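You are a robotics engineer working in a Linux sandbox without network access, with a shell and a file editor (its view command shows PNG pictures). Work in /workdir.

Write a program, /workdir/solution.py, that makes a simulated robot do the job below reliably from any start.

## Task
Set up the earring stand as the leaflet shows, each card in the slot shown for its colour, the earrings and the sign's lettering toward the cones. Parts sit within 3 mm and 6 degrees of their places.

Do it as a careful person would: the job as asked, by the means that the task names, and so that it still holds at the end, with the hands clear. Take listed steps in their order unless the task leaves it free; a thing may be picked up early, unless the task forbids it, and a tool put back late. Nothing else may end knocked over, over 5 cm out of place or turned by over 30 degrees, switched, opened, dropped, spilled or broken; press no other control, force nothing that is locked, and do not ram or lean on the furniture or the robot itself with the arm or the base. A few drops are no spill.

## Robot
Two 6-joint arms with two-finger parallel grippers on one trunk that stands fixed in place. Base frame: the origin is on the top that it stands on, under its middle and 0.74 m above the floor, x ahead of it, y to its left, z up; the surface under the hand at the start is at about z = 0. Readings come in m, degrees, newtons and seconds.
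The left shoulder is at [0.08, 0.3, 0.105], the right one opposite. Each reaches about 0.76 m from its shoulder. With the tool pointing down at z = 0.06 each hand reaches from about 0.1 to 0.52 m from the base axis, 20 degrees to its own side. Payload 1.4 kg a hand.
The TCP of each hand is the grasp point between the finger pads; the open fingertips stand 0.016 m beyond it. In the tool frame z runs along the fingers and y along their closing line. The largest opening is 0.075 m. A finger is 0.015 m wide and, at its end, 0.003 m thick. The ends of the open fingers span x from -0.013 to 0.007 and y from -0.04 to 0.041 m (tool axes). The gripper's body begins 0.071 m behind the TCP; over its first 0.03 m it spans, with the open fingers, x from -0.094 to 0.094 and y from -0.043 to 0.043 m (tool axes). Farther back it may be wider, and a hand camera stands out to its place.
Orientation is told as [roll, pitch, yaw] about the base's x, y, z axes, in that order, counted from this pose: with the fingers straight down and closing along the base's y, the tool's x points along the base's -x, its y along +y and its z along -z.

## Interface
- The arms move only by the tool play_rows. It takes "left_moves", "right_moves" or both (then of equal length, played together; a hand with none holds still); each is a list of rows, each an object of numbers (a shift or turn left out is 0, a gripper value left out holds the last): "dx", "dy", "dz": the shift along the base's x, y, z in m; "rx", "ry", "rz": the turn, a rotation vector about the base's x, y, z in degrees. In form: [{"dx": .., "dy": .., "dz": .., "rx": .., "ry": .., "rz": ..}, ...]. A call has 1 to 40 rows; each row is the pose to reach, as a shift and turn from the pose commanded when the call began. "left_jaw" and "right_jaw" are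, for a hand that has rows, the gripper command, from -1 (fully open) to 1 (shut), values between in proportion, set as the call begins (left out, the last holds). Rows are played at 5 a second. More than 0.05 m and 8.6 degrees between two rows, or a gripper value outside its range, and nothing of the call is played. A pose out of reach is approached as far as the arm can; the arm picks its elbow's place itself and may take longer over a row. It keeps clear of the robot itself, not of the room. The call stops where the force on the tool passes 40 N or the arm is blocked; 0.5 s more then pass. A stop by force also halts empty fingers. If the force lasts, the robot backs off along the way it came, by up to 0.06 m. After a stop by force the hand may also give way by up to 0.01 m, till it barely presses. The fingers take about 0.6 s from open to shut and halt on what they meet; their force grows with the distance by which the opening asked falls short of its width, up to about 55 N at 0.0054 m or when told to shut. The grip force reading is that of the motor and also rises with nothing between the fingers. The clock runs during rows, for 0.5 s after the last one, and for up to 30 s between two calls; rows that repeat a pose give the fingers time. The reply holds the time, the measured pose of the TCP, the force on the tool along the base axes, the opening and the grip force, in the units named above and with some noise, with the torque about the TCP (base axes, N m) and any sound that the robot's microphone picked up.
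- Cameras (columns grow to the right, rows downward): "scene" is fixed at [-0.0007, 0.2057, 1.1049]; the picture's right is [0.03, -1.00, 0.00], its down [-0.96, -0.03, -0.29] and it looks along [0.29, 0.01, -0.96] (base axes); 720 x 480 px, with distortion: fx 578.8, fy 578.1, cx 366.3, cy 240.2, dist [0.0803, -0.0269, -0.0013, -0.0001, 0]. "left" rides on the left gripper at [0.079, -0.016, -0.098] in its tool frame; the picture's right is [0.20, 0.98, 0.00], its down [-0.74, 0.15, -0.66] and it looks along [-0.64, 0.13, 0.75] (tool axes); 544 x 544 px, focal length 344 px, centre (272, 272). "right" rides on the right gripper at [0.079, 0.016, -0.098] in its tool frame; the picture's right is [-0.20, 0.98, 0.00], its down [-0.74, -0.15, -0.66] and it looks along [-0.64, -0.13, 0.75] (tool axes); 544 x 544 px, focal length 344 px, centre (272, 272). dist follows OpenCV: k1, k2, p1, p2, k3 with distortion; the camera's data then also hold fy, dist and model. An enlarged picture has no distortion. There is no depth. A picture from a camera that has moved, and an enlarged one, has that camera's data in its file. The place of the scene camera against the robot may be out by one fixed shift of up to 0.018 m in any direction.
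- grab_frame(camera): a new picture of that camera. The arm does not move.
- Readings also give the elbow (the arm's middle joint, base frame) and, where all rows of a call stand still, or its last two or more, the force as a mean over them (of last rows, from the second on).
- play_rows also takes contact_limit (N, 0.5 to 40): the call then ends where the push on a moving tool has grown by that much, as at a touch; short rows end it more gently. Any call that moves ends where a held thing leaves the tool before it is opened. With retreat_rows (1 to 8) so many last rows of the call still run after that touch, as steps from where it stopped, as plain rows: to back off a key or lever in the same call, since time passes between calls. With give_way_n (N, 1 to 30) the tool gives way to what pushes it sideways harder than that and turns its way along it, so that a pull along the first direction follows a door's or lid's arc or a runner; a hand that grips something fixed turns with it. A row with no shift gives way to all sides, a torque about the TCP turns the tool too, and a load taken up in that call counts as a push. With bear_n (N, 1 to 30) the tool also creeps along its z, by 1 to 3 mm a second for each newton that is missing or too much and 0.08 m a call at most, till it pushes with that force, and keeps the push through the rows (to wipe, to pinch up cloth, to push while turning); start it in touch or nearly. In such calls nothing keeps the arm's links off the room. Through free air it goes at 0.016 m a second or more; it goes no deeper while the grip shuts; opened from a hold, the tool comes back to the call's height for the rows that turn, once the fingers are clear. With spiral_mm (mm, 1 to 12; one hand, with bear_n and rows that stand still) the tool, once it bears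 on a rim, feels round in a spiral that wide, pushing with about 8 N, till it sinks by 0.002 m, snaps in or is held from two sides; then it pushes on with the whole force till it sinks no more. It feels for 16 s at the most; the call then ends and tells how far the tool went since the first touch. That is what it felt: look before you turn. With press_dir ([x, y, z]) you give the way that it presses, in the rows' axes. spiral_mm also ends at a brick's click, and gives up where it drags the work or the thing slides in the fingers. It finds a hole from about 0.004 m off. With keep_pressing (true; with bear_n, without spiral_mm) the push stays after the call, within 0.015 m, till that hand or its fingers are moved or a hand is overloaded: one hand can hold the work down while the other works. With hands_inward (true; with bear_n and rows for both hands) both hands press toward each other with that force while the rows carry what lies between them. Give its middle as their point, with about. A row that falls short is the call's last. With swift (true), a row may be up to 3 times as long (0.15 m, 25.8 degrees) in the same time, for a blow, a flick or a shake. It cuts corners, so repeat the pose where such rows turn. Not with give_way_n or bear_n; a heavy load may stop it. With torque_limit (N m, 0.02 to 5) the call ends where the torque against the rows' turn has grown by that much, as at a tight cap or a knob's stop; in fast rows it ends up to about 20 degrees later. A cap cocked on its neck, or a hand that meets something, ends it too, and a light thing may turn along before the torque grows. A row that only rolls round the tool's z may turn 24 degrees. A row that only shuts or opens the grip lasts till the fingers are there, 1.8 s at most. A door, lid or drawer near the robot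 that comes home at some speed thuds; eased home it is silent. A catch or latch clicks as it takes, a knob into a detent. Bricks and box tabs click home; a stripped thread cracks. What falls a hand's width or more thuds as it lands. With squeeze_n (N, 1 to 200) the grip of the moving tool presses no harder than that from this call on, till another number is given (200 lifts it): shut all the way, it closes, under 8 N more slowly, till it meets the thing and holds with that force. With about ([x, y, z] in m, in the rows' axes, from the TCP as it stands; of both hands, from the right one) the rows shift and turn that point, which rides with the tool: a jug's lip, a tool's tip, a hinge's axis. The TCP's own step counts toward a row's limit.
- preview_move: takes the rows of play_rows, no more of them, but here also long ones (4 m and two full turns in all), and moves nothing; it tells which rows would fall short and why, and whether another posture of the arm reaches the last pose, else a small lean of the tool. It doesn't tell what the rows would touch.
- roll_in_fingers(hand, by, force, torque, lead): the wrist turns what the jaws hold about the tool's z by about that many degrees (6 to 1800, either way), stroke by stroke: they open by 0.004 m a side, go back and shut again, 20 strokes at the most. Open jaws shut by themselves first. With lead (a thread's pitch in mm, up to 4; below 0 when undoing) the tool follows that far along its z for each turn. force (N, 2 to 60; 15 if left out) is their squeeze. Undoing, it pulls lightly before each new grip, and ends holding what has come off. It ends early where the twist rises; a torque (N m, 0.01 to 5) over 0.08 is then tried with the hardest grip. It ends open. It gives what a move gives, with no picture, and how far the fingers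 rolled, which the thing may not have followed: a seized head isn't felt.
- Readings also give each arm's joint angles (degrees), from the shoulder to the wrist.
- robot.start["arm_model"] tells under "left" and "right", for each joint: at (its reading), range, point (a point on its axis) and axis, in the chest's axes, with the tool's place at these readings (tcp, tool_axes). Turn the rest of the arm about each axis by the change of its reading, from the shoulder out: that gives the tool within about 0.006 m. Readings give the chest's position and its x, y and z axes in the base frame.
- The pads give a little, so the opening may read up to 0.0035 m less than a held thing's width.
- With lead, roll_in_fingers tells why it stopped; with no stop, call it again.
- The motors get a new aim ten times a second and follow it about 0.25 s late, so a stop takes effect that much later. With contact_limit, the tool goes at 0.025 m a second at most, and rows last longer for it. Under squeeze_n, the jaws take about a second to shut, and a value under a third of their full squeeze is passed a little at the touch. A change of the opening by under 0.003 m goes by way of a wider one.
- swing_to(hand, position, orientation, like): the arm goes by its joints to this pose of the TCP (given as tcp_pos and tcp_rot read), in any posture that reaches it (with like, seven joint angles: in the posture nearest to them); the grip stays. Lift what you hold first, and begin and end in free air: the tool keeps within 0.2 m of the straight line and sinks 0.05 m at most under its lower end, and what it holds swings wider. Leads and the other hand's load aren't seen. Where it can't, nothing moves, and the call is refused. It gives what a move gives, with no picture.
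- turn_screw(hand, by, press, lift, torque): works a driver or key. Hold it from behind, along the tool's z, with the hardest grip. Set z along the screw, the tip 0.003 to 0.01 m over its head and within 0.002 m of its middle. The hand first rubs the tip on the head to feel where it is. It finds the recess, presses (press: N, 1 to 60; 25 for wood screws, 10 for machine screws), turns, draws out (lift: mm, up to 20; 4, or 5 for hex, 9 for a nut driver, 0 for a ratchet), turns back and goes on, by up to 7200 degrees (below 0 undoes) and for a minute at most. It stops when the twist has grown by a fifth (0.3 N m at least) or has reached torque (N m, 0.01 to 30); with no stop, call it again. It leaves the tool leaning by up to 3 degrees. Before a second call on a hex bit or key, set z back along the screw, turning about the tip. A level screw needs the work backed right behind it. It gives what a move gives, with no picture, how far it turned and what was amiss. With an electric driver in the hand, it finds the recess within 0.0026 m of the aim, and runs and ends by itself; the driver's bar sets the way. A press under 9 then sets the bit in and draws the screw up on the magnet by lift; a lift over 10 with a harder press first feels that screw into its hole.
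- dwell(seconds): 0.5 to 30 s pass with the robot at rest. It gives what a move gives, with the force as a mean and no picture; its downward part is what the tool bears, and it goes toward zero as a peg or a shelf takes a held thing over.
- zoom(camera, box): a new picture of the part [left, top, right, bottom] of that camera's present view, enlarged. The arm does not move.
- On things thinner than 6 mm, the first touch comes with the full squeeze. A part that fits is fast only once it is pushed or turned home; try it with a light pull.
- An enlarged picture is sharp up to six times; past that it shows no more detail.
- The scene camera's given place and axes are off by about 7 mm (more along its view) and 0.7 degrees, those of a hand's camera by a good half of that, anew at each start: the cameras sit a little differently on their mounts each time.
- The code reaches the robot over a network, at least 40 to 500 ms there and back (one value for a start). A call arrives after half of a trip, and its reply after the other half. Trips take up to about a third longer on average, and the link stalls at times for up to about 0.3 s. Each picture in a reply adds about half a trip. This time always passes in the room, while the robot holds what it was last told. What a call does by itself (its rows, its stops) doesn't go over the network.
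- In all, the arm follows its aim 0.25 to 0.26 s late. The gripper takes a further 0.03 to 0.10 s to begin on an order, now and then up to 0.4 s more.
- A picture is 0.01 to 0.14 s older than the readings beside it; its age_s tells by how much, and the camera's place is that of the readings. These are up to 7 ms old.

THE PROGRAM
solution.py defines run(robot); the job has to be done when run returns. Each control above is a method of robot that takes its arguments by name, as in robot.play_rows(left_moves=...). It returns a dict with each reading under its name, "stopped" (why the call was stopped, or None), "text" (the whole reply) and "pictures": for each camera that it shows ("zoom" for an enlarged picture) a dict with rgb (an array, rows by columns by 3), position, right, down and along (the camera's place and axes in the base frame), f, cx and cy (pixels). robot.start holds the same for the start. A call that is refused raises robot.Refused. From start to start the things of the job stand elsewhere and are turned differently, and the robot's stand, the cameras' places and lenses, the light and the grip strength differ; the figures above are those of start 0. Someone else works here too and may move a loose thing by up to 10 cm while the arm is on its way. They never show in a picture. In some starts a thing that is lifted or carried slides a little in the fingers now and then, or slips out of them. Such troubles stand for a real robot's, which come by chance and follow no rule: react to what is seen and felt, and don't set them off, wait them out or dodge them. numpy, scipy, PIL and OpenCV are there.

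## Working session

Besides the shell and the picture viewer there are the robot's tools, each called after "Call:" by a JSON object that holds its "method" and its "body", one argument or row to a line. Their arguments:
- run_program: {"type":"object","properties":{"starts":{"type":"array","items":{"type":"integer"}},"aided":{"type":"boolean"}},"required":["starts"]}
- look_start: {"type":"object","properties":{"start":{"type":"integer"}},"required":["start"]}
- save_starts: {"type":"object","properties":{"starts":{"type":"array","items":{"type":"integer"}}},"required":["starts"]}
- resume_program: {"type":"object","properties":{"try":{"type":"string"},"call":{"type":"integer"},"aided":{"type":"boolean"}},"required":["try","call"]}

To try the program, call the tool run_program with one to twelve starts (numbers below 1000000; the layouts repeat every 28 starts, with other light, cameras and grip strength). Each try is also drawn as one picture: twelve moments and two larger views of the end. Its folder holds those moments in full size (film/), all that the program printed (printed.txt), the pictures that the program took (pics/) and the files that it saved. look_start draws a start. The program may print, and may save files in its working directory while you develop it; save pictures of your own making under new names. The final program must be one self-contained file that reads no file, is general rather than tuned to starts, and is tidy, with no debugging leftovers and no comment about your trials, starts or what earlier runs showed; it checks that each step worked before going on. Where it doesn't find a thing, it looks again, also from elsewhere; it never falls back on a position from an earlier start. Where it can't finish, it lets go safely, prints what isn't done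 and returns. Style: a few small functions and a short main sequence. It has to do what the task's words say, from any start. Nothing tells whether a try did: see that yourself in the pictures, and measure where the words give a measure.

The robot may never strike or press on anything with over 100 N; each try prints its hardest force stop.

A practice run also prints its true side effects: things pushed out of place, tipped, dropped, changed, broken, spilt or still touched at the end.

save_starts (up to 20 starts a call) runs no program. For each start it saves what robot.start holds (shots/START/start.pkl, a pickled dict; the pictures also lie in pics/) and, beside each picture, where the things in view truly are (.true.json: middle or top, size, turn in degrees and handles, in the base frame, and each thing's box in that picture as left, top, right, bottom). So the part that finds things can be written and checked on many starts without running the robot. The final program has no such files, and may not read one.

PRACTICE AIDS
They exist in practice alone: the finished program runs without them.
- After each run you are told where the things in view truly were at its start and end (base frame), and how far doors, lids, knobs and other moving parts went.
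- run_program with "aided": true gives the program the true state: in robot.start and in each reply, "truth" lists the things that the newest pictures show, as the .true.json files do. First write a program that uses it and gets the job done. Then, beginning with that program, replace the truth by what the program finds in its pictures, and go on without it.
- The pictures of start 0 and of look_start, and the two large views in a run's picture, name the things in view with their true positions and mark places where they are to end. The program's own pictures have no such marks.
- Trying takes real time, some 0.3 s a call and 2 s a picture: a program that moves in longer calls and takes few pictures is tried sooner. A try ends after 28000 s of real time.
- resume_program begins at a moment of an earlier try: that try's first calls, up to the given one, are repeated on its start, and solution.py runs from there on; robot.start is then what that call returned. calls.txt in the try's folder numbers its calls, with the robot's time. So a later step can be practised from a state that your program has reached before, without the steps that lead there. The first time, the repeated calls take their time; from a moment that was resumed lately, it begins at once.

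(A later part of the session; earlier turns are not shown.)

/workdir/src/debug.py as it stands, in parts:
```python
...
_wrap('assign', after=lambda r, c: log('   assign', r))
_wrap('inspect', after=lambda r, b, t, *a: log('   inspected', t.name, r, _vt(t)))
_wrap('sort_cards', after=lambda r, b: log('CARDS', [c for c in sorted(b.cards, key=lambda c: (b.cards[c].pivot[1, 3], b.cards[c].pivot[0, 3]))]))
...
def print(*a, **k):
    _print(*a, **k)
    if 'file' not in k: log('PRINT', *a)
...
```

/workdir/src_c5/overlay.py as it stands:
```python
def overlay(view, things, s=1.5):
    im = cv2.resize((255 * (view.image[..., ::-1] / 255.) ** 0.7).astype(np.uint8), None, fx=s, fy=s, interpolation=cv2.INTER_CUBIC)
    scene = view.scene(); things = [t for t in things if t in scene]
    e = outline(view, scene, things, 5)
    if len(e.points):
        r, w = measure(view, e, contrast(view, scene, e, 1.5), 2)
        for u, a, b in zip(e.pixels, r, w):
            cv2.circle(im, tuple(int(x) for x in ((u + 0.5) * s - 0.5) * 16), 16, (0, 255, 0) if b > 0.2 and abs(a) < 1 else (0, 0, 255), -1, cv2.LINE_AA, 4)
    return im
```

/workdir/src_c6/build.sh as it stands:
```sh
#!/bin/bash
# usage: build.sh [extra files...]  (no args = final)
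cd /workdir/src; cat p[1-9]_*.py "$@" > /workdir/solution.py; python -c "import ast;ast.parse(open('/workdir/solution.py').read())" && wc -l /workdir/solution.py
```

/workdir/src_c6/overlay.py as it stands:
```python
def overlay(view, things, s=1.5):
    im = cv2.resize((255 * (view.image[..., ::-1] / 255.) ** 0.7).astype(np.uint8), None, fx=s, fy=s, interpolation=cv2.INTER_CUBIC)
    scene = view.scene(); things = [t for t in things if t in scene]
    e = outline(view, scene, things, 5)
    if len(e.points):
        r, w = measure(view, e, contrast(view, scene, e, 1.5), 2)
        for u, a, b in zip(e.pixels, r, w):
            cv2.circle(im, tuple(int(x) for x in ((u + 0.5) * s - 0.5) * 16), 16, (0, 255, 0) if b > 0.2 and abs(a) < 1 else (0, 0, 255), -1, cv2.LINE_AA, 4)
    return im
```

```bash
cd /workdir/src; ./build.sh overlay.py debug.py drops.py
```

```text
2162 /workdir/solution.py
```

Call:
{"method": "run_program", "body": {
  "starts": [41,43,42,45,51,39,60,62,64,66,68,74],
  "aided": true
}}

```text
start 41: the program ran to its end; ended at 3647 s after 1077 calls; force stops 0; side effects: none; picture: runs/019_start41/film.png
truly, at the start (base frame, m): slate plinth middle [0.304, 0.24, 0.018], turned -90.0 degrees; stepped side middle [0.451, 0.635, 0.112], turned 1.0 degrees; slotted rail middle [0.607, 0.607, 0.013], turned 82.0 degrees; ring cone middle [0.137, 0.17, 0.027], turned 31.0 degrees; stepped side middle [0.454, 0.491, 0.112], turned 1.0 degrees; slotted rail middle [0.154, 0.462, 0.019], turned -160.0 degrees; ring cone middle [0.438, 0.101, 0.027], turned 31.0 degrees; red display card middle [0.408, -0.088, 0.044], turned -90.0 degrees; white display card middle [0.328, -0.144, 0.044], turned -90.0 degrees; green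 display card middle [0.408, 0.024, 0.044], turned -90.0 degrees; pink display card middle [0.328, -0.032, 0.044], turned -90.0 degrees; yellow display card middle [0.328, -0.088, 0.044], turned -90.0 degrees; blue display card middle [0.408, -0.144, 0.044], turned -90.0 degrees; orange display card middle [0.328, 0.024, 0.044], turned -90.0 degrees; black display card middle [0.408, -0.032, 0.044], turned -90.0 degrees; earring sign middle [0.383, 0.559, 0.033], turned -89.0 degrees
truly, at the end (base frame, m): slate plinth middle [0.304, 0.24, 0.018], turned -90.0 degrees; stepped side middle [0.327, 0.12, 0.107], turned -90.0 degrees; slotted rail middle [0.337, 0.24, 0.11], turned -90.0 degrees; ring cone middle [0.238, 0.184, 0.049], turned -152.0 degrees; stepped side middle [0.327, 0.359, 0.107], turned -90.0 degrees; slotted rail middle [0.289, 0.24, 0.06], turned -90.0 degrees; ring cone middle [0.436, 0.105, 0.029], turned 31.0 degrees; red display card middle [0.283, 0.323, 0.093], turned -90.0 degrees; white display card middle [0.076, -0.128, 0.011], turned 0.0 degrees; pink display card middle [0.283, 0.156, 0.093], turned -90.0 degrees; yellow display card middle [0.345, 0.625, 0.014], turned 85.0 degrees; blue display card middle [0.282, -0.184, 0.043], turned -113.0 degrees; orange display card middle [0.303, -0.029, 0.016], turned -45.0 degrees; black display card middle [0.331, 0.156, 0.143], turned -90.0 degrees; earring sign middle [0.43, 0.073, 0.046], turned -161.0 degrees; purple display cloth middle [0.386, -0.501, 0.016]
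Trying again: the rail isn't where it was
Trying again: the rail isn't where it was
Trying again: the yellow card isn't where it was
Trying again: NotFound('not found: yellow card')
SKIPPED yellow card
Trying again: the blue card isn't where it was
Trying again: NotFound('not found: blue card')
SKIPPED blue card
Trying again: test drop
Trying again: the black card isn't where it was
Trying again: no way to its place was found for the orange card
Trying again: no way to its place was found for the orange card
Trying again: no way to its place was found for the orange card
Trying again: no way to its place was found for the orange card
Trying again: no way to its place was found for the orange card
Trying again: no way to its place was found for the orange card
SKIPPED orange card
Trying again: test drop
Trying again: test drop
Trying again: the green card isn't where it was
Trying again: NotFound('not found: green card')
SKIPPED green card
Trying again: the pink card didn't go in
Trying again: the red card isn't in the hand
Trying again: the white card isn't where it was
Trying again: the goal is blocked
Trying again: the hand didn't get to the red card
Trying again: the hand didn't get to the red card
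Trying again: the white card isn't where it was
Trying again: the right arm was stopped: stopped in row 15 (right hand): the held thing left the tool; the commanded pose is now the measured one
Trying again: NotFound('not found: white card')
SKIPPED white card
Trying again: the sign isn't where it was
Trying again: test drop
Trying again: NotFound('not found: sign')
SKIPPED sign
Trying again: the cone isn't where it was
Trying again: NotFound('not found: cone')
SKIPPED cone
Not done: cone, sign, yellow card, blue card, orange card, white card, green card

start 43: the program ran to its end; ended at 663 s after 173 calls; force stops 0; side effects: none; picture: runs/019_start43/film.png
truly, at the start (base frame, m): slate plinth middle [0.306, 0.082, 0.018], turned 10.0 degrees; stepped side middle [0.464, 0.457, 0.112], turned -6.0 degrees; slotted rail middle [0.315, 0.506, 0.022], turned -98.0 degrees; ring cone middle [0.547, -0.156, 0.011], turned 110.0 degrees; stepped side middle [0.451, 0.314, 0.112], turned -6.0 degrees; slotted rail middle [0.252, 0.402, 0.022], turned -96.0 degrees; red display card middle [0.408, -0.238, 0.044], turned -90.0 degrees; white display card middle [0.328, -0.294, 0.044], turned -90.0 degrees; green display card middle [0.408, -0.126, 0.044], turned -90.0 degrees; pink display card middle [0.328, -0.182, 0.044], turned -90.0 degrees; yellow display card middle [0.328, -0.238, 0.044], turned -90.0 degrees; blue display card middle [0.408, -0.294, 0.044], turned -90.0 degrees; orange display card middle [0.328, -0.126, 0.044], turned -90.0 degrees; black display card middle [0.408, -0.182, 0.044], turned -90.0 degrees; earring sign middle [0.387, 0.389, 0.033], turned -96.0 degrees; card board middle [0.339, -0.21, 0.012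], turned -90.0 degrees
truly, at the end (base frame, m): slate plinth middle [0.306, 0.082, 0.018], turned 10.0 degrees; stepped side middle [0.27, 0.042, 0.05], turned 30.0 degrees; ring cone middle [0.547, -0.156, 0.011], turned 110.0 degrees; stepped side middle [0.182, 0.084, 0.107], turned 10.0 degrees; slotted rail middle [0.252, 0.402, 0.022], turned -96.0 degrees; red display card middle [0.408, -0.238, 0.044], turned -90.0 degrees; white display card middle [0.328, -0.294, 0.044], turned -90.0 degrees; pink display card middle [0.328, -0.182, 0.044], turned -90.0 degrees; yellow display card middle [0.328, -0.238, 0.044], turned -90.0 degrees; blue display card middle [0.408, -0.294, 0.044], turned -90.0 degrees; orange display card middle [0.328, -0.126, 0.044], turned -90.0 degrees; earring sign middle [0.387, 0.389, 0.033], turned -96.0 degrees; rail board middle [0.35, 0.393, 0.014], turned -96.0 degrees; purple display cloth middle [0.386, -0.651, 0.016]; card board middle [0.339, -0.21, 0.012], turned -90.0 degrees
Trying again: test drop
Trying again: NotFound('not found: side')
SKIPPED side
Giving up: structure
Not done: side, rail, rail, cone, cone, sign, yellow card, blue card, orange card, black card, red card, white card, green card, pink card

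start 42: the program ran to its end; ended at 1007 s after 208 calls; force stops 0; side effects: show rail0 is still touched; picture: runs/019_start42/film.png
truly, at the start (base frame, m): slate plinth middle [0.319, 0.054, 0.018], turned -90.0 degrees; stepped side middle [0.447, 0.43, 0.112], turned 0.0 degrees; slotted rail middle [0.238, 0.4, 0.022], turned -84.0 degrees; ring cone middle [0.16, -0.152, 0.027], turned 93.0 degrees; stepped side middle [0.447, 0.286, 0.112], turned 0.0 degrees; slotted rail middle [0.148, 0.296, 0.013], turned 86.0 degrees; ring cone middle [0.516, -0.186, 0.01], turned -111.0 degrees; red display card middle [0.408, -0.288, 0.044], turned -90.0 degrees; white display card middle [0.328, -0.344, 0.044], turned -90.0 degrees; green display card middle [0.408, -0.176, 0.044], turned -90.0 degrees; pink display card middle [0.328, -0.232, 0.044], turned -90.0 degrees; yellow display card middle [0.328, -0.288, 0.044], turned -90.0 degrees; blue display card middle [0.408, -0.344, 0.044], turned -90.0 degrees; orange display card middle [0.328, -0.176, 0.044], turned -90.0 degrees; black display card middle [0.408, -0.232, 0.044], turned -90.0 degrees; earring sign middle [0.377, 0.355, 0.033], turned -90.0 degrees
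truly, at the end (base frame, m): slate plinth middle [0.319, 0.054, 0.018], turned -90.0 degrees; stepped side middle [0.341, 0.174, 0.107], turned -90.0 degrees; slotted rail middle [0.256, 0.138, 0.052], turned 135.0 degrees; ring cone middle [0.16, -0.152, 0.027], turned 93.0 degrees; stepped side middle [0.342, -0.067, 0.107], turned -89.0 degrees; slotted rail middle [0.301, 0.052, 0.071], turned 91.0 degrees; ring cone middle [0.516, -0.186, 0.01], turned -111.0 degrees; red display card middle [0.408, -0.288, 0.044], turned -90.0 degrees; white display card middle [0.328, -0.344, 0.044], turned -90.0 degrees; green display card middle [0.408, -0.176, 0.044], turned -90.0 degrees; pink display card middle [0.328, -0.232, 0.044], turned -90.0 degrees; yellow display card middle [0.328, -0.288, 0.044], turned -90.0 degrees; blue display card middle [0.408, -0.344, 0.044], turned -90.0 degrees; orange display card middle [0.328, -0.176, 0.044], turned -90.0 degrees; black display card middle [0.408, -0.232, 0.044], turned -90.0 degrees; earring sign middle [0.377, 0.355, 0.033], turned -90.0 degrees
Trying again: test drop
Trying again: no free way was found
Trying again: no free way was found
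Trying again: no free way was found
Trying again: no free way was found
Trying again: no free way was found
Trying again: no free way was found
SKIPPED rail
Giving up: no free way was found
Not done: rail, cone, cone, sign, yellow card, blue card, orange card, black card, red card, white card, green card, pink card

start 45: the program ran to its end; ended at 3010 s after 1002 calls; force stops 0; side effects: none; picture: runs/019_start45/film.png
truly, at the start (base frame, m): slate plinth middle [0.284, 0.203, 0.018], turned 173.0 degrees; stepped side middle [0.447, 0.63, 0.112], turned 0.0 degrees; slotted rail middle [0.309, 0.555, 0.022], turned -90.0 degrees; ring cone middle [0.598, -0.172, 0.027], turned -12.0 degrees; stepped side middle [0.447, 0.486, 0.112], turned 0.0 degrees; slotted rail middle [0.142, 0.546, 0.019], turned -161.0 degrees; ring cone middle [0.144, -0.053, 0.027], turned 158.0 degrees; red display card middle [0.408, -0.088, 0.044], turned -90.0 degrees; white display card middle [0.328, -0.144, 0.044], turned -90.0 degrees; green display card middle [0.408, 0.024, 0.044], turned -90.0 degrees; pink display card middle [0.328, -0.032, 0.044], turned -90.0 degrees; yellow display card middle [0.328, -0.088, 0.044], turned -90.0 degrees; blue display card middle [0.408, -0.144, 0.044], turned -90.0 degrees; orange display card middle [0.328, 0.024, 0.044], turned -90.0 degrees; black display card middle [0.408, -0.032, 0.044], turned -90.0 degrees; earring sign middle [0.377, 0.555, 0.033], turned -90.0 degrees
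truly, at the end (base frame, m): slate plinth middle [0.284, 0.203, 0.018], turned 173.0 degrees; stepped side middle [0.162, 0.196, 0.107], turned 173.0 degrees; slotted rail middle [0.28, 0.171, 0.11], turned 173.0 degrees; ring cone middle [0.237, 0.275, 0.049], turned -12.0 degrees; stepped side middle [0.4, 0.166, 0.107], turned 173.0 degrees; slotted rail middle [0.286, 0.219, 0.06], turned 173.0 degrees; ring cone middle [0.348, 0.262, 0.049], turned 24.0 degrees; red display card middle [0.482, 0.2, 0.005], turned 176.0 degrees; white display card middle [0.314, 0.221, 0.093], turned 173.0 degrees; green display card middle [0.258, 0.229, 0.093], turned 173.0 degrees; pink display card middle [0.204, 0.236, 0.093], turned 173.0 degrees; yellow display card middle [0.365, 0.167, 0.143], turned 173.0 degrees; blue display card middle [0.309, 0.174, 0.143], turned 173.0 degrees; orange display card middle [0.253, 0.18, 0.143], turned 173.0 degrees; black display card middle [0.197, 0.188, 0.143], turned 173.0 degrees; earring sign middle [0.275, 0.133, 0.203], turned 173.0 degrees
Trying again: the plinth isn't where it was
Trying again: test drop
Trying again: the yellow card isn't where it was
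Trying again: test drop
Trying again: test drop
Trying again: it can't be told which way round the black card is
Trying again: it can't be told which way round the black card is
Trying again: it can't be told which way round the black card is
Trying again: it can't be told which way round the black card is
Trying again: test drop
Trying again: no way to its place was found for the red card
Trying again: no way to its place was found for the red card
Trying again: the red card isn't where it was
Trying again: NotFound('not found: red card')
SKIPPED red card
Trying again: test drop
Trying again: the cone isn't where it was
Trying again: the plinth isn't where it was
Not done: red card

start 51: the program ran to its end; ended at 2116 s after 722 calls; force stops 0; side effects: none; picture: runs/019_start51/film.png
truly, at the start (base frame, m): slate plinth middle [0.337, 0.138, 0.018], turned 146.0 degrees; stepped side middle [0.448, 0.541, 0.112], turned 1.0 degrees; slotted rail middle [0.326, 0.481, 0.022], turned -98.0 degrees; stepped side middle [0.45, 0.397, 0.112], turned 1.0 degrees; slotted rail middle [0.229, 0.495, 0.022], turned -99.0 degrees; ring cone middle [0.46, -0.328, 0.027], turned 150.0 degrees; red display card middle [0.408, -0.188, 0.044], turned -90.0 degrees; white display card middle [0.328, -0.244, 0.044], turned -90.0 degrees; green display card middle [0.408, -0.076, 0.044], turned -90.0 degrees; pink display card middle [0.328, -0.132, 0.044], turned -90.0 degrees; blue display card middle [0.408, -0.244, 0.044], turned -90.0 degrees; orange display card middle [0.328, -0.076, 0.044], turned -90.0 degrees; black display card middle [0.408, -0.132, 0.044], turned -90.0 degrees; earring sign middle [0.379, 0.465, 0.033], turned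 -89.0 degrees; card board middle [0.339, -0.16, 0.012], turned -90.0 degrees; rail board middle [0.341, 0.464, 0.014], turned -89.0 degrees
truly, at the end (base frame, m): slate plinth middle [0.337, 0.138, 0.018], turned 146.0 degrees; stepped side middle [0.424, 0.052, 0.107], turned 146.0 degrees; slotted rail middle [0.319, 0.111, 0.11], turned 146.0 degrees; ring cone middle [0.421, 0.161, 0.049], turned -164.0 degrees; stepped side middle [0.225, 0.186, 0.107], turned 146.0 degrees; slotted rail middle [0.346, 0.15, 0.06], turned 146.0 degrees; red display card middle [0.419, 0.108, 0.093], turned 146.0 degrees; white display card middle [0.373, 0.14, 0.093], turned 146.0 degrees; green display card middle [0.323, 0.167, 0.093], turned 146.0 degrees; pink display card middle [0.28, 0.202, 0.093], turned 146.0 degrees; yellow display card middle [0.392, 0.069, 0.143], turned 146.0 degrees; blue display card middle [0.344, 0.099, 0.143], turned 146.0 degrees; orange display card middle [0.298, 0.131, 0.143], turned 146.0 degrees; black display card middle [0.253, 0.163, 0.143], turned 146.0 degrees; earring sign middle [0.297, 0.079, 0.203], turned 146.0 degrees; purple display cloth middle [0.386, -0.601, 0.016]
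Trying again: test drop
Trying again: test drop
Trying again: the black card isn't where it was
Trying again: the black card isn't where it was
Trying again: the white card isn't where it was
Trying again: test drop
The stand is set up.

start 39: the program ran to its end; ended at 3275 s after 1063 calls; force stops 0; side effects: none; picture: runs/019_start39/film.png
truly, at the start (base frame, m): slate plinth middle [0.29, 0.198, 0.018], turned -162.0 degrees; stepped side middle [0.412, 0.57, 0.112], turned -3.0 degrees; slotted rail middle [0.294, 0.615, 0.022], turned -95.0 degrees; ring cone middle [0.287, -0.284, 0.027], turned 88.0 degrees; stepped side middle [0.404, 0.427, 0.112], turned -3.0 degrees; slotted rail middle [0.046, 0.517, 0.013], turned -104.0 degrees; ring cone middle [0.173, 0.0, 0.036], turned 70.0 degrees; red display card middle [0.358, -0.138, 0.044], turned -90.0 degrees; white display card middle [0.278, -0.194, 0.044], turned -90.0 degrees; green display card middle [0.358, -0.026, 0.044], turned -90.0 degrees; pink display card middle [0.278, -0.082, 0.044], turned -90.0 degrees; yellow display card middle [0.278, -0.138, 0.044], turned -90.0 degrees; blue display card middle [0.358, -0.194, 0.044], turned -90.0 degrees; orange display card middle [0.278, -0.026, 0.044], turned -90.0 degrees; black display card middle [0.358, -0.082, 0.044], turned -90.0 degrees; earring sign middle [0.338, 0.499, 0.033], turned -93.0 degrees
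truly, at the end (base frame, m): slate plinth middle [0.29, 0.198, 0.018], turned -162.0 degrees; stepped side middle [0.182, 0.139, 0.107], turned -162.0 degrees; slotted rail middle [0.285, 0.212, 0.06], turned -162.0 degrees; ring cone middle [0.216, 0.243, 0.049], turned 53.0 degrees; stepped side middle [0.411, 0.212, 0.107], turned -162.0 degrees; slotted rail middle [0.3, 0.166, 0.11], turned -162.0 degrees; ring cone middle [0.323, 0.277, 0.049], turned -117.0 degrees; red display card middle [0.447, 0.037, 0.005], turned -4.0 degrees; white display card middle [0.309, 0.226, 0.093], turned -162.0 degrees; green display card middle [0.257, 0.209, 0.093], turned -162.0 degrees; pink display card middle [0.204, 0.192, 0.093], turned -162.0 degrees; yellow display card middle [0.466, -0.339, 0.005], turned 165.0 degrees; blue display card middle [0.115, -0.004, 0.005], turned 118.0 degrees; orange display card middle [0.276, 0.151, 0.143], turned 18.0 degrees; black display card middle [0.218, 0.146, 0.143], turned -162.0 degrees; earring sign middle [0.388, 0.27, 0.074], turned -125.0 degrees
Trying again: test drop
Trying again: the rail didn't go in
Trying again: test drop
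Trying again: test drop
Trying again: test drop
Trying again: the black card isn't where it was
Trying again: the right arm was stopped: stopped in row 25 (right hand): the held thing left the tool; the commanded pose is now the measured one
Trying again: NotFound('not found: blue card')
SKIPPED blue card
Trying again: the right arm was stopped: stopped in row 14 (right hand): the held thing left the tool; the commanded pose is now the measured one
Trying again: NotFound('not found: yellow card')
SKIPPED yellow card
Trying again: the red card isn't where it was
Trying again: test drop
Trying again: test drop
Trying again: the pink card isn't where it was
Trying again: test drop
Trying again: the red card isn't where it was
Trying again: the left arm was stopped: stopped in row 1 (left hand): the held thing left the tool; the commanded pose is now the measured one
Trying again: the red card isn't where it was
Trying again: the hand missed the red card
Trying again: no way to its place was found for the red card
SKIPPED red card
Trying again: the sign isn't where it was
Trying again: test drop
Trying again: NotFound('not found: sign')
SKIPPED sign
Trying again: the plinth isn't where it was
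Not done: sign, yellow card, blue card, red card

start 60: the program ran to its end; ended at 581 s after 157 calls; force stops 0; side effects: none; picture: runs/019_start60/film.png
truly, at the start (base frame, m): slate plinth middle [0.332, 0.171, 0.018], turned -166.0 degrees; stepped side middle [0.4, 0.571, 0.112], turned 7.0 degrees; slotted rail middle [0.495, 0.529, 0.013], turned -82.0 degrees; ring cone middle [0.223, -0.166, 0.036], turned 19.0 degrees; stepped side middle [0.419, 0.428, 0.112], turned 7.0 degrees; slotted rail middle [0.198, 0.532, 0.022], turned -117.0 degrees; ring cone middle [0.276, 0.003, 0.027], turned 11.0 degrees; red display card middle [0.408, -0.188, 0.044], turned -90.0 degrees; white display card middle [0.328, -0.244, 0.044], turned -90.0 degrees; green display card middle [0.408, -0.076, 0.044], turned -90.0 degrees; pink display card middle [0.328, -0.132, 0.044], turned -90.0 degrees; yellow display card middle [0.328, -0.188, 0.044], turned -90.0 degrees; blue display card middle [0.408, -0.244, 0.044], turned -90.0 degrees; orange display card middle [0.328, -0.076, 0.044], turned -90.0 degrees; black display card middle [0.408, -0.132, 0.044], turned -90.0 degrees; earring sign middle [0.34, 0.488, 0.033], turned -83.0 degrees
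truly, at the end (base frame, m): slate plinth middle [0.332, 0.171, 0.018], turned -166.0 degrees; stepped side middle [0.366, 0.268, 0.043], turned -65.0 degrees; slotted rail middle [0.495, 0.529, 0.013], turned -82.0 degrees; ring cone middle [0.223, -0.166, 0.036], turned 19.0 degrees; stepped side middle [0.454, 0.178, 0.107], turned -166.0 degrees; slotted rail middle [0.198, 0.532, 0.022], turned -117.0 degrees; ring cone middle [0.276, 0.003, 0.027], turned 11.0 degrees; red display card middle [0.408, -0.188, 0.044], turned -90.0 degrees; white display card middle [0.328, -0.244, 0.044], turned -90.0 degrees; green display card middle [0.408, -0.076, 0.044], turned -90.0 degrees; pink display card middle [0.328, -0.132, 0.044], turned -90.0 degrees; yellow display card middle [0.328, -0.188, 0.044], turned -90.0 degrees; blue display card middle [0.408, -0.244, 0.044], turned -90.0 degrees; orange display card middle [0.328, -0.076, 0.044], turned -90.0 degrees; black display card middle [0.408, -0.132, 0.044], turned -90.0 degrees; earring sign middle [0.34, 0.487, 0.033], turned -83.0 degrees
Trying again: test drop
Trying again: NotFound('not found: side')
SKIPPED side
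Giving up: structure
Not done: side, rail, rail, cone, cone, sign, yellow card, blue card, orange card, black card, red card, white card, green card, pink card

start 62: the program ran to its end; ended at 665 s after 211 calls; force stops 0; side effects: none; picture: runs/019_start62/film.png
truly, at the start (base frame, m): slate plinth middle [0.239, 0.047, 0.018], turned -175.0 degrees; stepped side middle [0.447, 0.43, 0.112], turned 0.0 degrees; slotted rail middle [0.309, 0.355, 0.022], turned -90.0 degrees; ring cone middle [0.456, -0.339, 0.036], turned 25.0 degrees; stepped side middle [0.447, 0.286, 0.112], turned 0.0 degrees; slotted rail middle [0.241, 0.355, 0.022], turned -90.0 degrees; ring cone middle [0.577, -0.22, 0.027], turned -103.0 degrees; red display card middle [0.408, -0.288, 0.044], turned -90.0 degrees; white display card middle [0.328, -0.344, 0.044], turned -90.0 degrees; green display card middle [0.408, -0.176, 0.044], turned -90.0 degrees; pink display card middle [0.328, -0.232, 0.044], turned -90.0 degrees; yellow display card middle [0.328, -0.288, 0.044], turned -90.0 degrees; blue display card middle [0.408, -0.344, 0.044], turned -90.0 degrees; orange display card middle [0.328, -0.176, 0.044], turned -90.0 degrees; black display card middle [0.408, -0.232, 0.044], turned -90.0 degrees; earring sign middle [0.377, 0.355, 0.033], turned -90.0 degrees
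truly, at the end (base frame, m): slate plinth middle [0.239, 0.047, 0.018], turned -175.0 degrees; stepped side middle [0.361, 0.035, 0.107], turned -175.0 degrees; slotted rail middle [0.309, 0.355, 0.022], turned -90.0 degrees; ring cone middle [0.456, -0.339, 0.036], turned 25.0 degrees; stepped side middle [0.377, 0.217, 0.044], turned -42.0 degrees; slotted rail middle [0.241, 0.355, 0.022], turned -90.0 degrees; ring cone middle [0.577, -0.22, 0.027], turned -103.0 degrees; red display card middle [0.408, -0.288, 0.044], turned -90.0 degrees; white display card middle [0.328, -0.344, 0.044], turned -90.0 degrees; green display card middle [0.408, -0.176, 0.044], turned -90.0 degrees; pink display card middle [0.328, -0.232, 0.044], turned -90.0 degrees; yellow display card middle [0.328, -0.288, 0.044], turned -90.0 degrees; blue display card middle [0.408, -0.344, 0.044], turned -90.0 degrees; orange display card middle [0.328, -0.176, 0.044], turned -90.0 degrees; black display card middle [0.408, -0.232, 0.044], turned -90.0 degrees; earring sign middle [0.376, 0.356, 0.033], turned -90.0 degrees
Trying again: test drop
Trying again: the side isn't where it was
Trying again: the hand missed the side
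Trying again: the hand missed the side
Trying again: the hand missed the side
Trying again: the goal is blocked
Trying again: no way to its place was found for the side
SKIPPED side
Giving up: structure
Not done: side, rail, rail, cone, cone, sign, yellow card, blue card, orange card, black card, red card, white card, green card, pink card

start 64: the program ran to its end; ended at 2419 s after 906 calls; force stops 0; side effects: none; picture: runs/019_start64/film.png
truly, at the start (base frame, m): slate plinth middle [0.34, 0.235, 0.018], turned 180.0 degrees; stepped side middle [0.446, 0.656, 0.112], turned 2.0 degrees; slotted rail middle [0.122, 0.527, 0.013], turned 95.0 degrees; ring cone middle [0.167, -0.056, 0.027], turned 1.0 degrees; stepped side middle [0.45, 0.512, 0.112], turned 2.0 degrees; slotted rail middle [0.281, 0.554, 0.022], turned -60.0 degrees; ring cone middle [0.368, -0.13, 0.036], turned 56.0 degrees; red display card middle [0.408, -0.088, 0.044], turned -90.0 degrees; white display card middle [0.328, -0.144, 0.044], turned -90.0 degrees; green display card middle [0.408, 0.024, 0.044], turned -90.0 degrees; pink display card middle [0.328, -0.032, 0.044], turned -90.0 degrees; yellow display card middle [0.328, -0.088, 0.044], turned -90.0 degrees; blue display card middle [0.408, -0.144, 0.044], turned -90.0 degrees; orange display card middle [0.328, 0.024, 0.044], turned -90.0 degrees; black display card middle [0.408, -0.032, 0.044], turned -90.0 degrees; earring sign middle [0.378, 0.579, 0.033], turned -88.0 degrees
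truly, at the end (base frame, m): slate plinth middle [0.34, 0.235, 0.018], turned 180.0 degrees; stepped side middle [0.46, 0.212, 0.107], turned 180.0 degrees; slotted rail middle [0.34, 0.25, 0.06], turned 0.0 degrees; ring cone middle [0.284, 0.302, 0.049], turned 108.0 degrees; stepped side middle [0.22, 0.213, 0.107], turned 180.0 degrees; slotted rail middle [0.34, 0.203, 0.11], turned 0.0 degrees; ring cone middle [0.396, 0.301, 0.049], turned 8.0 degrees; red display card middle [0.423, 0.257, 0.093], turned 180.0 degrees; white display card middle [0.368, 0.256, 0.093], turned 180.0 degrees; green display card middle [0.312, 0.255, 0.093], turned 180.0 degrees; pink display card middle [0.255, 0.257, 0.093], turned 180.0 degrees; yellow display card middle [0.423, 0.209, 0.143], turned 180.0 degrees; blue display card middle [0.368, 0.204, 0.143], turned 180.0 degrees; orange display card middle [0.312, 0.21, 0.142], turned 180.0 degrees; black display card middle [0.467, 0.02, 0.014], turned -34.0 degrees; earring sign middle [0.424, 0.237, 0.123], turned -160.0 degrees
Trying again: test drop
Trying again: the left arm was stopped: stopped in row 9 (left hand): the held thing left the tool; the commanded pose is now the measured one
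Trying again: attempt to get argmin of an empty sequence
Trying again: test drop
Trying again: test drop
Trying again: test drop
Trying again: the orange card isn't where it was
Trying again: the orange card isn't where it was
Trying again: no way to its place was found for the black card
Trying again: no way to its place was found for the black card
Trying again: no way to its place was found for the black card
Trying again: no way to its place was found for the black card
Trying again: no way to its place was found for the black card
Trying again: no way to its place was found for the black card
SKIPPED black card
Trying again: the red card isn't where it was
Trying again: the white card isn't where it was
Trying again: the green card isn't where it was
Trying again: the pink card isn't where it was
Trying again: test drop
Trying again: test drop
Trying again: the left arm was stopped: stopped in row 1 (right hand): the held thing left the tool; the commanded pose is now the measured one
Trying again: test drop
Trying again: NotFound('not found: sign')
SKIPPED sign
Trying again: test drop
Not done: sign, black card

start 66: the program ran to its end; ended at 1398 s after 561 calls; force stops 0; side effects: none; picture: runs/019_start66/film.png
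truly, at the start (base frame, m): slate plinth middle [0.344, 0.003, 0.018], turned -5.0 degrees; stepped side middle [0.444, 0.437, 0.112], turned -1.0 degrees; slotted rail middle [0.557, 0.41, 0.013], turned 97.0 degrees; ring cone middle [0.257, -0.288, 0.036], turned -132.0 degrees; stepped side middle [0.441, 0.293, 0.112], turned -1.0 degrees; slotted rail middle [0.256, 0.292, 0.022], turned 65.0 degrees; ring cone middle [0.524, -0.265, 0.027], turned -86.0 degrees; red display card middle [0.408, -0.288, 0.044], turned -90.0 degrees; white display card middle [0.328, -0.344, 0.044], turned -90.0 degrees; green display card middle [0.408, -0.176, 0.044], turned -90.0 degrees; pink display card middle [0.328, -0.232, 0.044], turned -90.0 degrees; yellow display card middle [0.328, -0.288, 0.044], turned -90.0 degrees; blue display card middle [0.408, -0.344, 0.044], turned -90.0 degrees; orange display card middle [0.328, -0.176, 0.044], turned -90.0 degrees; black display card middle [0.408, -0.232, 0.044], turned -90.0 degrees; earring sign middle [0.372, 0.363, 0.033], turned -91.0 degrees
truly, at the end (base frame, m): slate plinth middle [0.344, 0.003, 0.018], turned -5.0 degrees; stepped side middle [0.466, 0.016, 0.107], turned -5.0 degrees; slotted rail middle [0.347, 0.035, 0.11], turned -5.0 degrees; ring cone middle [0.282, -0.058, 0.049], turned -133.0 degrees; stepped side middle [0.226, 0.035, 0.107], turned -5.0 degrees; slotted rail middle [0.343, -0.012, 0.06], turned -5.0 degrees; ring cone middle [0.394, -0.068, 0.049], turned -81.0 degrees; red display card middle [0.258, -0.012, 0.093], turned -5.0 degrees; white display card middle [0.315, -0.017, 0.093], turned -5.0 degrees; green display card middle [0.37, -0.021, 0.093], turned -5.0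 degrees; pink display card middle [0.427, -0.026, 0.092], turned -5.0 degrees; yellow display card middle [0.263, 0.036, 0.143], turned -5.0 degrees; blue display card middle [0.318, 0.031, 0.143], turned -5.0 degrees; orange display card middle [0.374, 0.029, 0.143], turned -4.0 degrees; black display card middle [0.43, 0.022, 0.143], turned -5.0 degrees; earring sign middle [0.35, 0.073, 0.203], turned -5.0 degrees
Trying again: the goal is out of reach
Trying again: test drop
Trying again: no way to its place was found for the pink card
Trying again: no way to its place was found for the pink card
Trying again: the pink card isn't where it was
Trying again: the cone isn't where it was
Trying again: test drop
The stand is set up.

start 68: the program ran to its end; ended at 491 s after 141 calls; force stops 0; side effects: none; picture: runs/019_start68/film.png
truly, at the start (base frame, m): slate plinth middle [0.302, 0.131, 0.018], turned -93.0 degrees; stepped side middle [0.438, 0.518, 0.112], turned 1.0 degrees; slotted rail middle [0.301, 0.44, 0.022], turned -89.0 degrees; ring cone middle [0.14, 0.124, 0.027], turned -93.0 degrees; stepped side middle [0.441, 0.374, 0.112], turned 1.0 degrees; slotted rail middle [0.183, 0.488, 0.02], turned -63.0 degrees; ring cone middle [0.484, -0.063, 0.027], turned 59.0 degrees; red display card middle [0.408, -0.188, 0.044], turned -90.0 degrees; white display card middle [0.328, -0.244, 0.044], turned -90.0 degrees; green display card middle [0.408, -0.076, 0.044], turned -90.0 degrees; pink display card middle [0.328, -0.132, 0.044], turned -90.0 degrees; yellow display card middle [0.328, -0.188, 0.044], turned -90.0 degrees; blue display card middle [0.408, -0.244, 0.044], turned -90.0 degrees; orange display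 card middle [0.328, -0.076, 0.044], turned -90.0 degrees; black display card middle [0.408, -0.132, 0.044], turned -90.0 degrees; earring sign middle [0.369, 0.441, 0.033], turned -89.0 degrees
truly, at the end (base frame, m): slate plinth middle [0.302, 0.131, 0.018], turned -93.0 degrees; stepped side middle [0.331, 0.249, 0.107], turned -93.0 degrees; slotted rail middle [0.301, 0.44, 0.022], turned -89.0 degrees; ring cone middle [0.14, 0.124, 0.027], turned -93.0 degrees; stepped side middle [0.362, 0.375, 0.063], turned 1.0 degrees; slotted rail middle [0.183, 0.488, 0.02], turned -63.0 degrees; ring cone middle [0.484, -0.063, 0.027], turned 59.0 degrees; red display card middle [0.408, -0.188, 0.044], turned -90.0 degrees; white display card middle [0.328, -0.244, 0.044], turned -90.0 degrees; green display card middle [0.408, -0.076, 0.044], turned -90.0 degrees; pink display card middle [0.328, -0.132, 0.044], turned -90.0 degrees; yellow display card middle [0.328, -0.188, 0.044], turned -90.0 degrees; blue display card middle [0.408, -0.244, 0.044], turned -90.0 degrees; orange display card middle [0.328, -0.076, 0.044], turned -90.0 degrees; black display card middle [0.408, -0.132, 0.044], turned -90.0 degrees; earring sign middle [0.368, 0.441, 0.033], turned -89.0 degrees
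Trying again: test drop
Trying again: no way to its place was found for the side
Trying again: no way to its place was found for the side
Trying again: no way to its place was found for the side
Trying again: no way to its place was found for the side
Trying again: no way to its place was found for the side
Trying again: no way to its place was found for the side
SKIPPED side
Giving up: structure
Not done: side, rail, rail, cone, cone, sign, yellow card, blue card, orange card, black card, red card, white card, green card, pink card

start 74: the program ran to its end; ended at 2606 s after 942 calls; force stops 0; side effects: none; picture: runs/019_start74/film.png
truly, at the start (base frame, m): slate plinth middle [0.328, 0.137, 0.018], turned -97.0 degrees; stepped side middle [0.445, 0.542, 0.112], turned -5.0 degrees; slotted rail middle [0.301, 0.479, 0.022], turned -95.0 degrees; ring cone middle [0.09, -0.169, 0.027], turned -112.0 degrees; stepped side middle [0.433, 0.399, 0.112], turned -5.0 degrees; slotted rail middle [0.237, 0.541, 0.022], turned 83.0 degrees; ring cone middle [0.272, -0.16, 0.036], turned -75.0 degrees; red display card middle [0.408, -0.188, 0.044], turned -90.0 degrees; white display card middle [0.328, -0.244, 0.044], turned -90.0 degrees; green display card middle [0.408, -0.076, 0.044], turned -90.0 degrees; pink display card middle [0.328, -0.132, 0.044], turned -90.0 degrees; yellow display card middle [0.328, -0.188, 0.044], turned -90.0 degrees; blue display card middle [0.408, -0.244, 0.044], turned -90.0 degrees; orange display card middle [0.328, -0.076, 0.044], turned -90.0 degrees; black display card middle [0.408, -0.132, 0.044], turned -90.0 degrees; earring sign middle [0.369, 0.473, 0.033], turned -95.0 degrees
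truly, at the end (base frame, m): slate plinth middle [0.328, 0.137, 0.018], turned -97.0 degrees; stepped side middle [0.337, 0.015, 0.107], turned -97.0 degrees; slotted rail middle [0.361, 0.133, 0.11], turned 83.0 degrees; ring cone middle [0.269, 0.2, 0.049], turned 24.0 degrees; stepped side middle [0.365, 0.253, 0.107], turned -97.0 degrees; slotted rail middle [0.313, 0.139, 0.06], turned -97.0 degrees; ring cone middle [0.257, 0.088, 0.049], turned 22.0 degrees; red display card middle [0.317, 0.223, 0.093], turned -97.0 degrees; white display card middle [0.31, 0.168, 0.093], turned -97.0 degrees; green display card middle [0.28, 0.065, 0.059], turned -125.0 degrees; pink display card middle [0.254, 0.009, 0.027], turned -163.0 degrees; yellow display card middle [0.365, 0.217, 0.143], turned -97.0 degrees; blue display card middle [0.339, 0.063, 0.027], turned 173.0 degrees; orange display card middle [0.351, 0.105, 0.143], turned -97.0 degrees; black display card middle [0.35, 0.049, 0.143], turned -97.0 degrees; earring sign middle [0.399, 0.129, 0.203], turned -97.0 degrees
Trying again: test drop
Trying again: NotFound('not found: blue card')
SKIPPED blue card
Trying again: test drop
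Trying again: the black card didn't go in
Trying again: the black card didn't go in
Trying again: the black card didn't go in
Trying again: test drop
Trying again: test drop
Trying again: NotFound('not found: green card')
SKIPPED green card
Trying again: the pink card isn't where it was
Trying again: test drop
Trying again: NotFound('not found: pink card')
SKIPPED pink card
Trying again: the cone didn't go in
Trying again: the cone didn't go in
Trying again: the right arm was stopped: out of reach
Trying again: the right arm was stopped: out of reach
Not done: blue card, green card, pink card
```

```bash
cd /workdir; cat > src/ev.sh <<'E'
#!/bin/bash
# ev.sh run [from_call to_call]: compact events
python - "$@" <<'P'
import sys,re
lo,hi=(int(sys.argv[2]),int(sys.argv[3])) if len(sys.argv)>3 else (0,1e9)
out=[]
for l in open(f'/workdir/runs/{sys.argv[1]}/log.txt'):
    m=re.match(r'\[(\d+)\|\d+\|\d+\] +(.*)',l)
    if not m or not lo<=int(m[1])<=hi: continue
    c,t=m[1],m[2]
    if t.startswith('ov'): out.append(t.split()[0][2:]+t.split()[1][0]+''.join(':'+x for x in re.findall(r'\*([a-z ]+\d+)',t)))
    elif t.startswith('fit'): out.append('f'+t.split()[-1][1:])
    elif t.startswith('mark'): out.append('m'+t.split()[-1])
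    elif t.startswith('jaws') and ' 0.0 ->' in t: out.append('shut'+t.split()[4])
    elif t.startswith('spotted') and len(t)>9: out.append(re.sub(' +',' ',t))
    elif re.match('DROP|PRINT|TRUTH|TAKE|REVIEW',t): out.append('\n'+c+' '+re.sub(' +',' ',t.replace('PRINT Trying again:','!').replace('display ','').replace('stopped in row','row'))[:105]+' |')
    elif re.match('ROUTE|INSERT|inspected',t): out.append(re.sub(r"[',]| +(?= )",'',t.replace('inspected','insp')))
print(*out)
P
E
chmod +x src/ev.sh; src/ev.sh 019_start41 60 330
```

```text
27l:rail99 28s f.23 29s f.25 30l f.63 spotted rail [146.7 458.7 14.2] yaw -158 up 1.00 31l:rail97 32s f.73 f.24 spotted cone [438.1 99.1 21.6] yaw 91 up 1.00 33l:cone81:leaf93 f.87 spotted cone [429.1 80.5 10.2] yaw -3 up -0.27 34l:cone30:leaf87 f.96 spotted cone [429.2 91.9 26.8] yaw 86 up 1.00 35l:cone94:leaf87 36s f.65 spotted cone [616. 0.3 8.2] yaw -89 up -0.23 37r:cone37:leaf100 f.40 38s f.86 spotted cone [129.3 163.6 26.3] yaw -129 up 1.00 39l:cone100:leaf96 ROUTE side [left] 27.5 ROUTE side [left] 1.4 
92 TAKE side left at [ 0. -6. 78.] z [ 0. 0.7 -0.7] x [-0. -0.7 -0.7] | 40l:side90 shut5.7 41l:side97 INSERT side 42l:side94 43s 44l:side96 45s 46l:side95 47l:side95 ROUTE side [left] 1.4 
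113 TAKE side left at [ 0. -6. 78.] z [ 0. 0.7 -0.7] x [-0. -0.7 -0.7] | 48l:side90 shut5.6 49l:side97 INSERT side 50l:side95 51s 52l:side95 53s 54l:side96 55l:side83 ROUTE rail [left] 1.5 
137 TAKE rail left at [-20. 0. 21.] z [-0.3 0. -1. ] x [ 1. -0. -0.3] | 56l:rail89 57l:rail84 shut21.7 58l:rail87 INSERT rail 59l:rail85 60s 61l:rail86 62s 63l:rail85 64l:rail92 65l:rail93 ROUTE rail [left right left] 30.9 
160 TAKE rail left at [-22.1 3.6 27. ] z [ 0.7 -0.2 -0.7] x [-0.7 -0.2 -0.7] | 66l:rail73 67l:rail88 shut21.4 68l:rail67 
173 TAKE rail right at [20. 0. 5.] z [-0.3 0. 1. ] x [1. 0. 0.3] | 69r:rail30 
176 ! the rail isn't where it was | 70l:rail63 71s:plin91 ROUTE rail [left right left] 13.7 
183 TAKE rail right at [20. 0. 21.] z [-0.3 0. 1. ] x [-1. -0. -0.3] | 72r:rail85 shut24.7 
197 TAKE rail left at [-20. 0. 21.] z [-0.3 0. -1. ] x [ 1. -0. -0.3] | 73l:rail42 
200 ! the rail isn't where it was | 74r:rail94 75s:plin91 ROUTE rail [right left] 8.3 
206 TAKE rail left at [-40. 0. 5.] z [ 0.5 0. -0.9] x [-0.9 0. -0.5] | 76l:rail86 shut21.8 INSERT rail 77l:rail84 78s 79l:rail84 80s 81l:rail86 82s:plin79 83l:rail86 84l:rail69 85l:rail81 ROUTE yellow card [right left] 16.2 
248 TAKE yellow card right at [ 0. 0. 62.] z [-0.3 0. -1. ] x [ 1. -0. -0.3] | 86r:yell41 
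251 ! the yellow card isn't where it was | 87s:plin89 
256 TRUTH yellow card [0.328, -0.088, 0.044] -90.0 4 [0.012, 0.076] | 88r:yell59 89r:yell42 insp yellow card False [320.3 -98.7 43.9] yaw -91 up 1.00 90s f.88 spotted yellow card [306.5 203.5 33.4] yaw 166 up 0.14 91l:yell50:leaf100 f.41 92s f.46 93s f.00 spotted yellow card [378.8 -67.5 13.2] yaw -59 up -0.00 94r:yell4:leaf88 f.68 spotted yellow card [426.4 52.4 11.6] yaw 90 up -0.03 95r:yell35:leaf92 f.77 spotted yellow card [310.2 56.6 11.7] yaw 88 up 0.11 96l:yell15 f.55 97r f.45 98s f.97 spotted yellow card [369. -70.1 14.9] yaw -53 up -0.20 99r:yell10:leaf98 f.97 spotted yellow card [150.6 803. 10.2] yaw 134 up -0.14 100l:yell0 f.73 spotted yellow card [225.5 660.8 13.3] yaw 0 up -0.01 101l:yell9 f.57 102s f.54 103s f.47 104r f.63 spotted yellow card [ 365.9 -146.7 13.1] yaw 0 up -0.06 105r:yell23 f.50 106s f.49 107s f.71 spotted yellow card [308.5 299.2 31. ] yaw 171 up 0.08 108l:yell69:leaf100 f.59 109s f.32 110s f.85 spotted yellow card [369.2 -72.2 15.2] yaw -53 up -0.18 111r:yell13:leaf97 f.93 spotted yellow card [ 369.9 -149.1 12.5] yaw -1 up -0.05 112r:leaf91 f.54 113s f.32 114s f.24 115s f.51 
314 ! NotFound('not found: yellow card') | 
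314 PRINT SKIPPED yellow card | ROUTE blue card [right] 2.7 
315 TAKE blue card right at [ 0. 0. 62.] z [-0.9 0. -0.5] x [ 0.5 -0. -0.9] | 116r:blue18 
318 ! the blue card isn't where it was | 117s:plin85 
324 TRUTH blue card [0.408, -0.144, 0.044] -90.0 4 [0.012, 0.076] | 118r:blue29 insp blue card False [ 396.3 -159.5 43.6] yaw -92 up 1.00 119s f.83 spotted blue card [ 480.4 -123.5 4.3] yaw -66 up -0.04 120r:blue4 f.49
```

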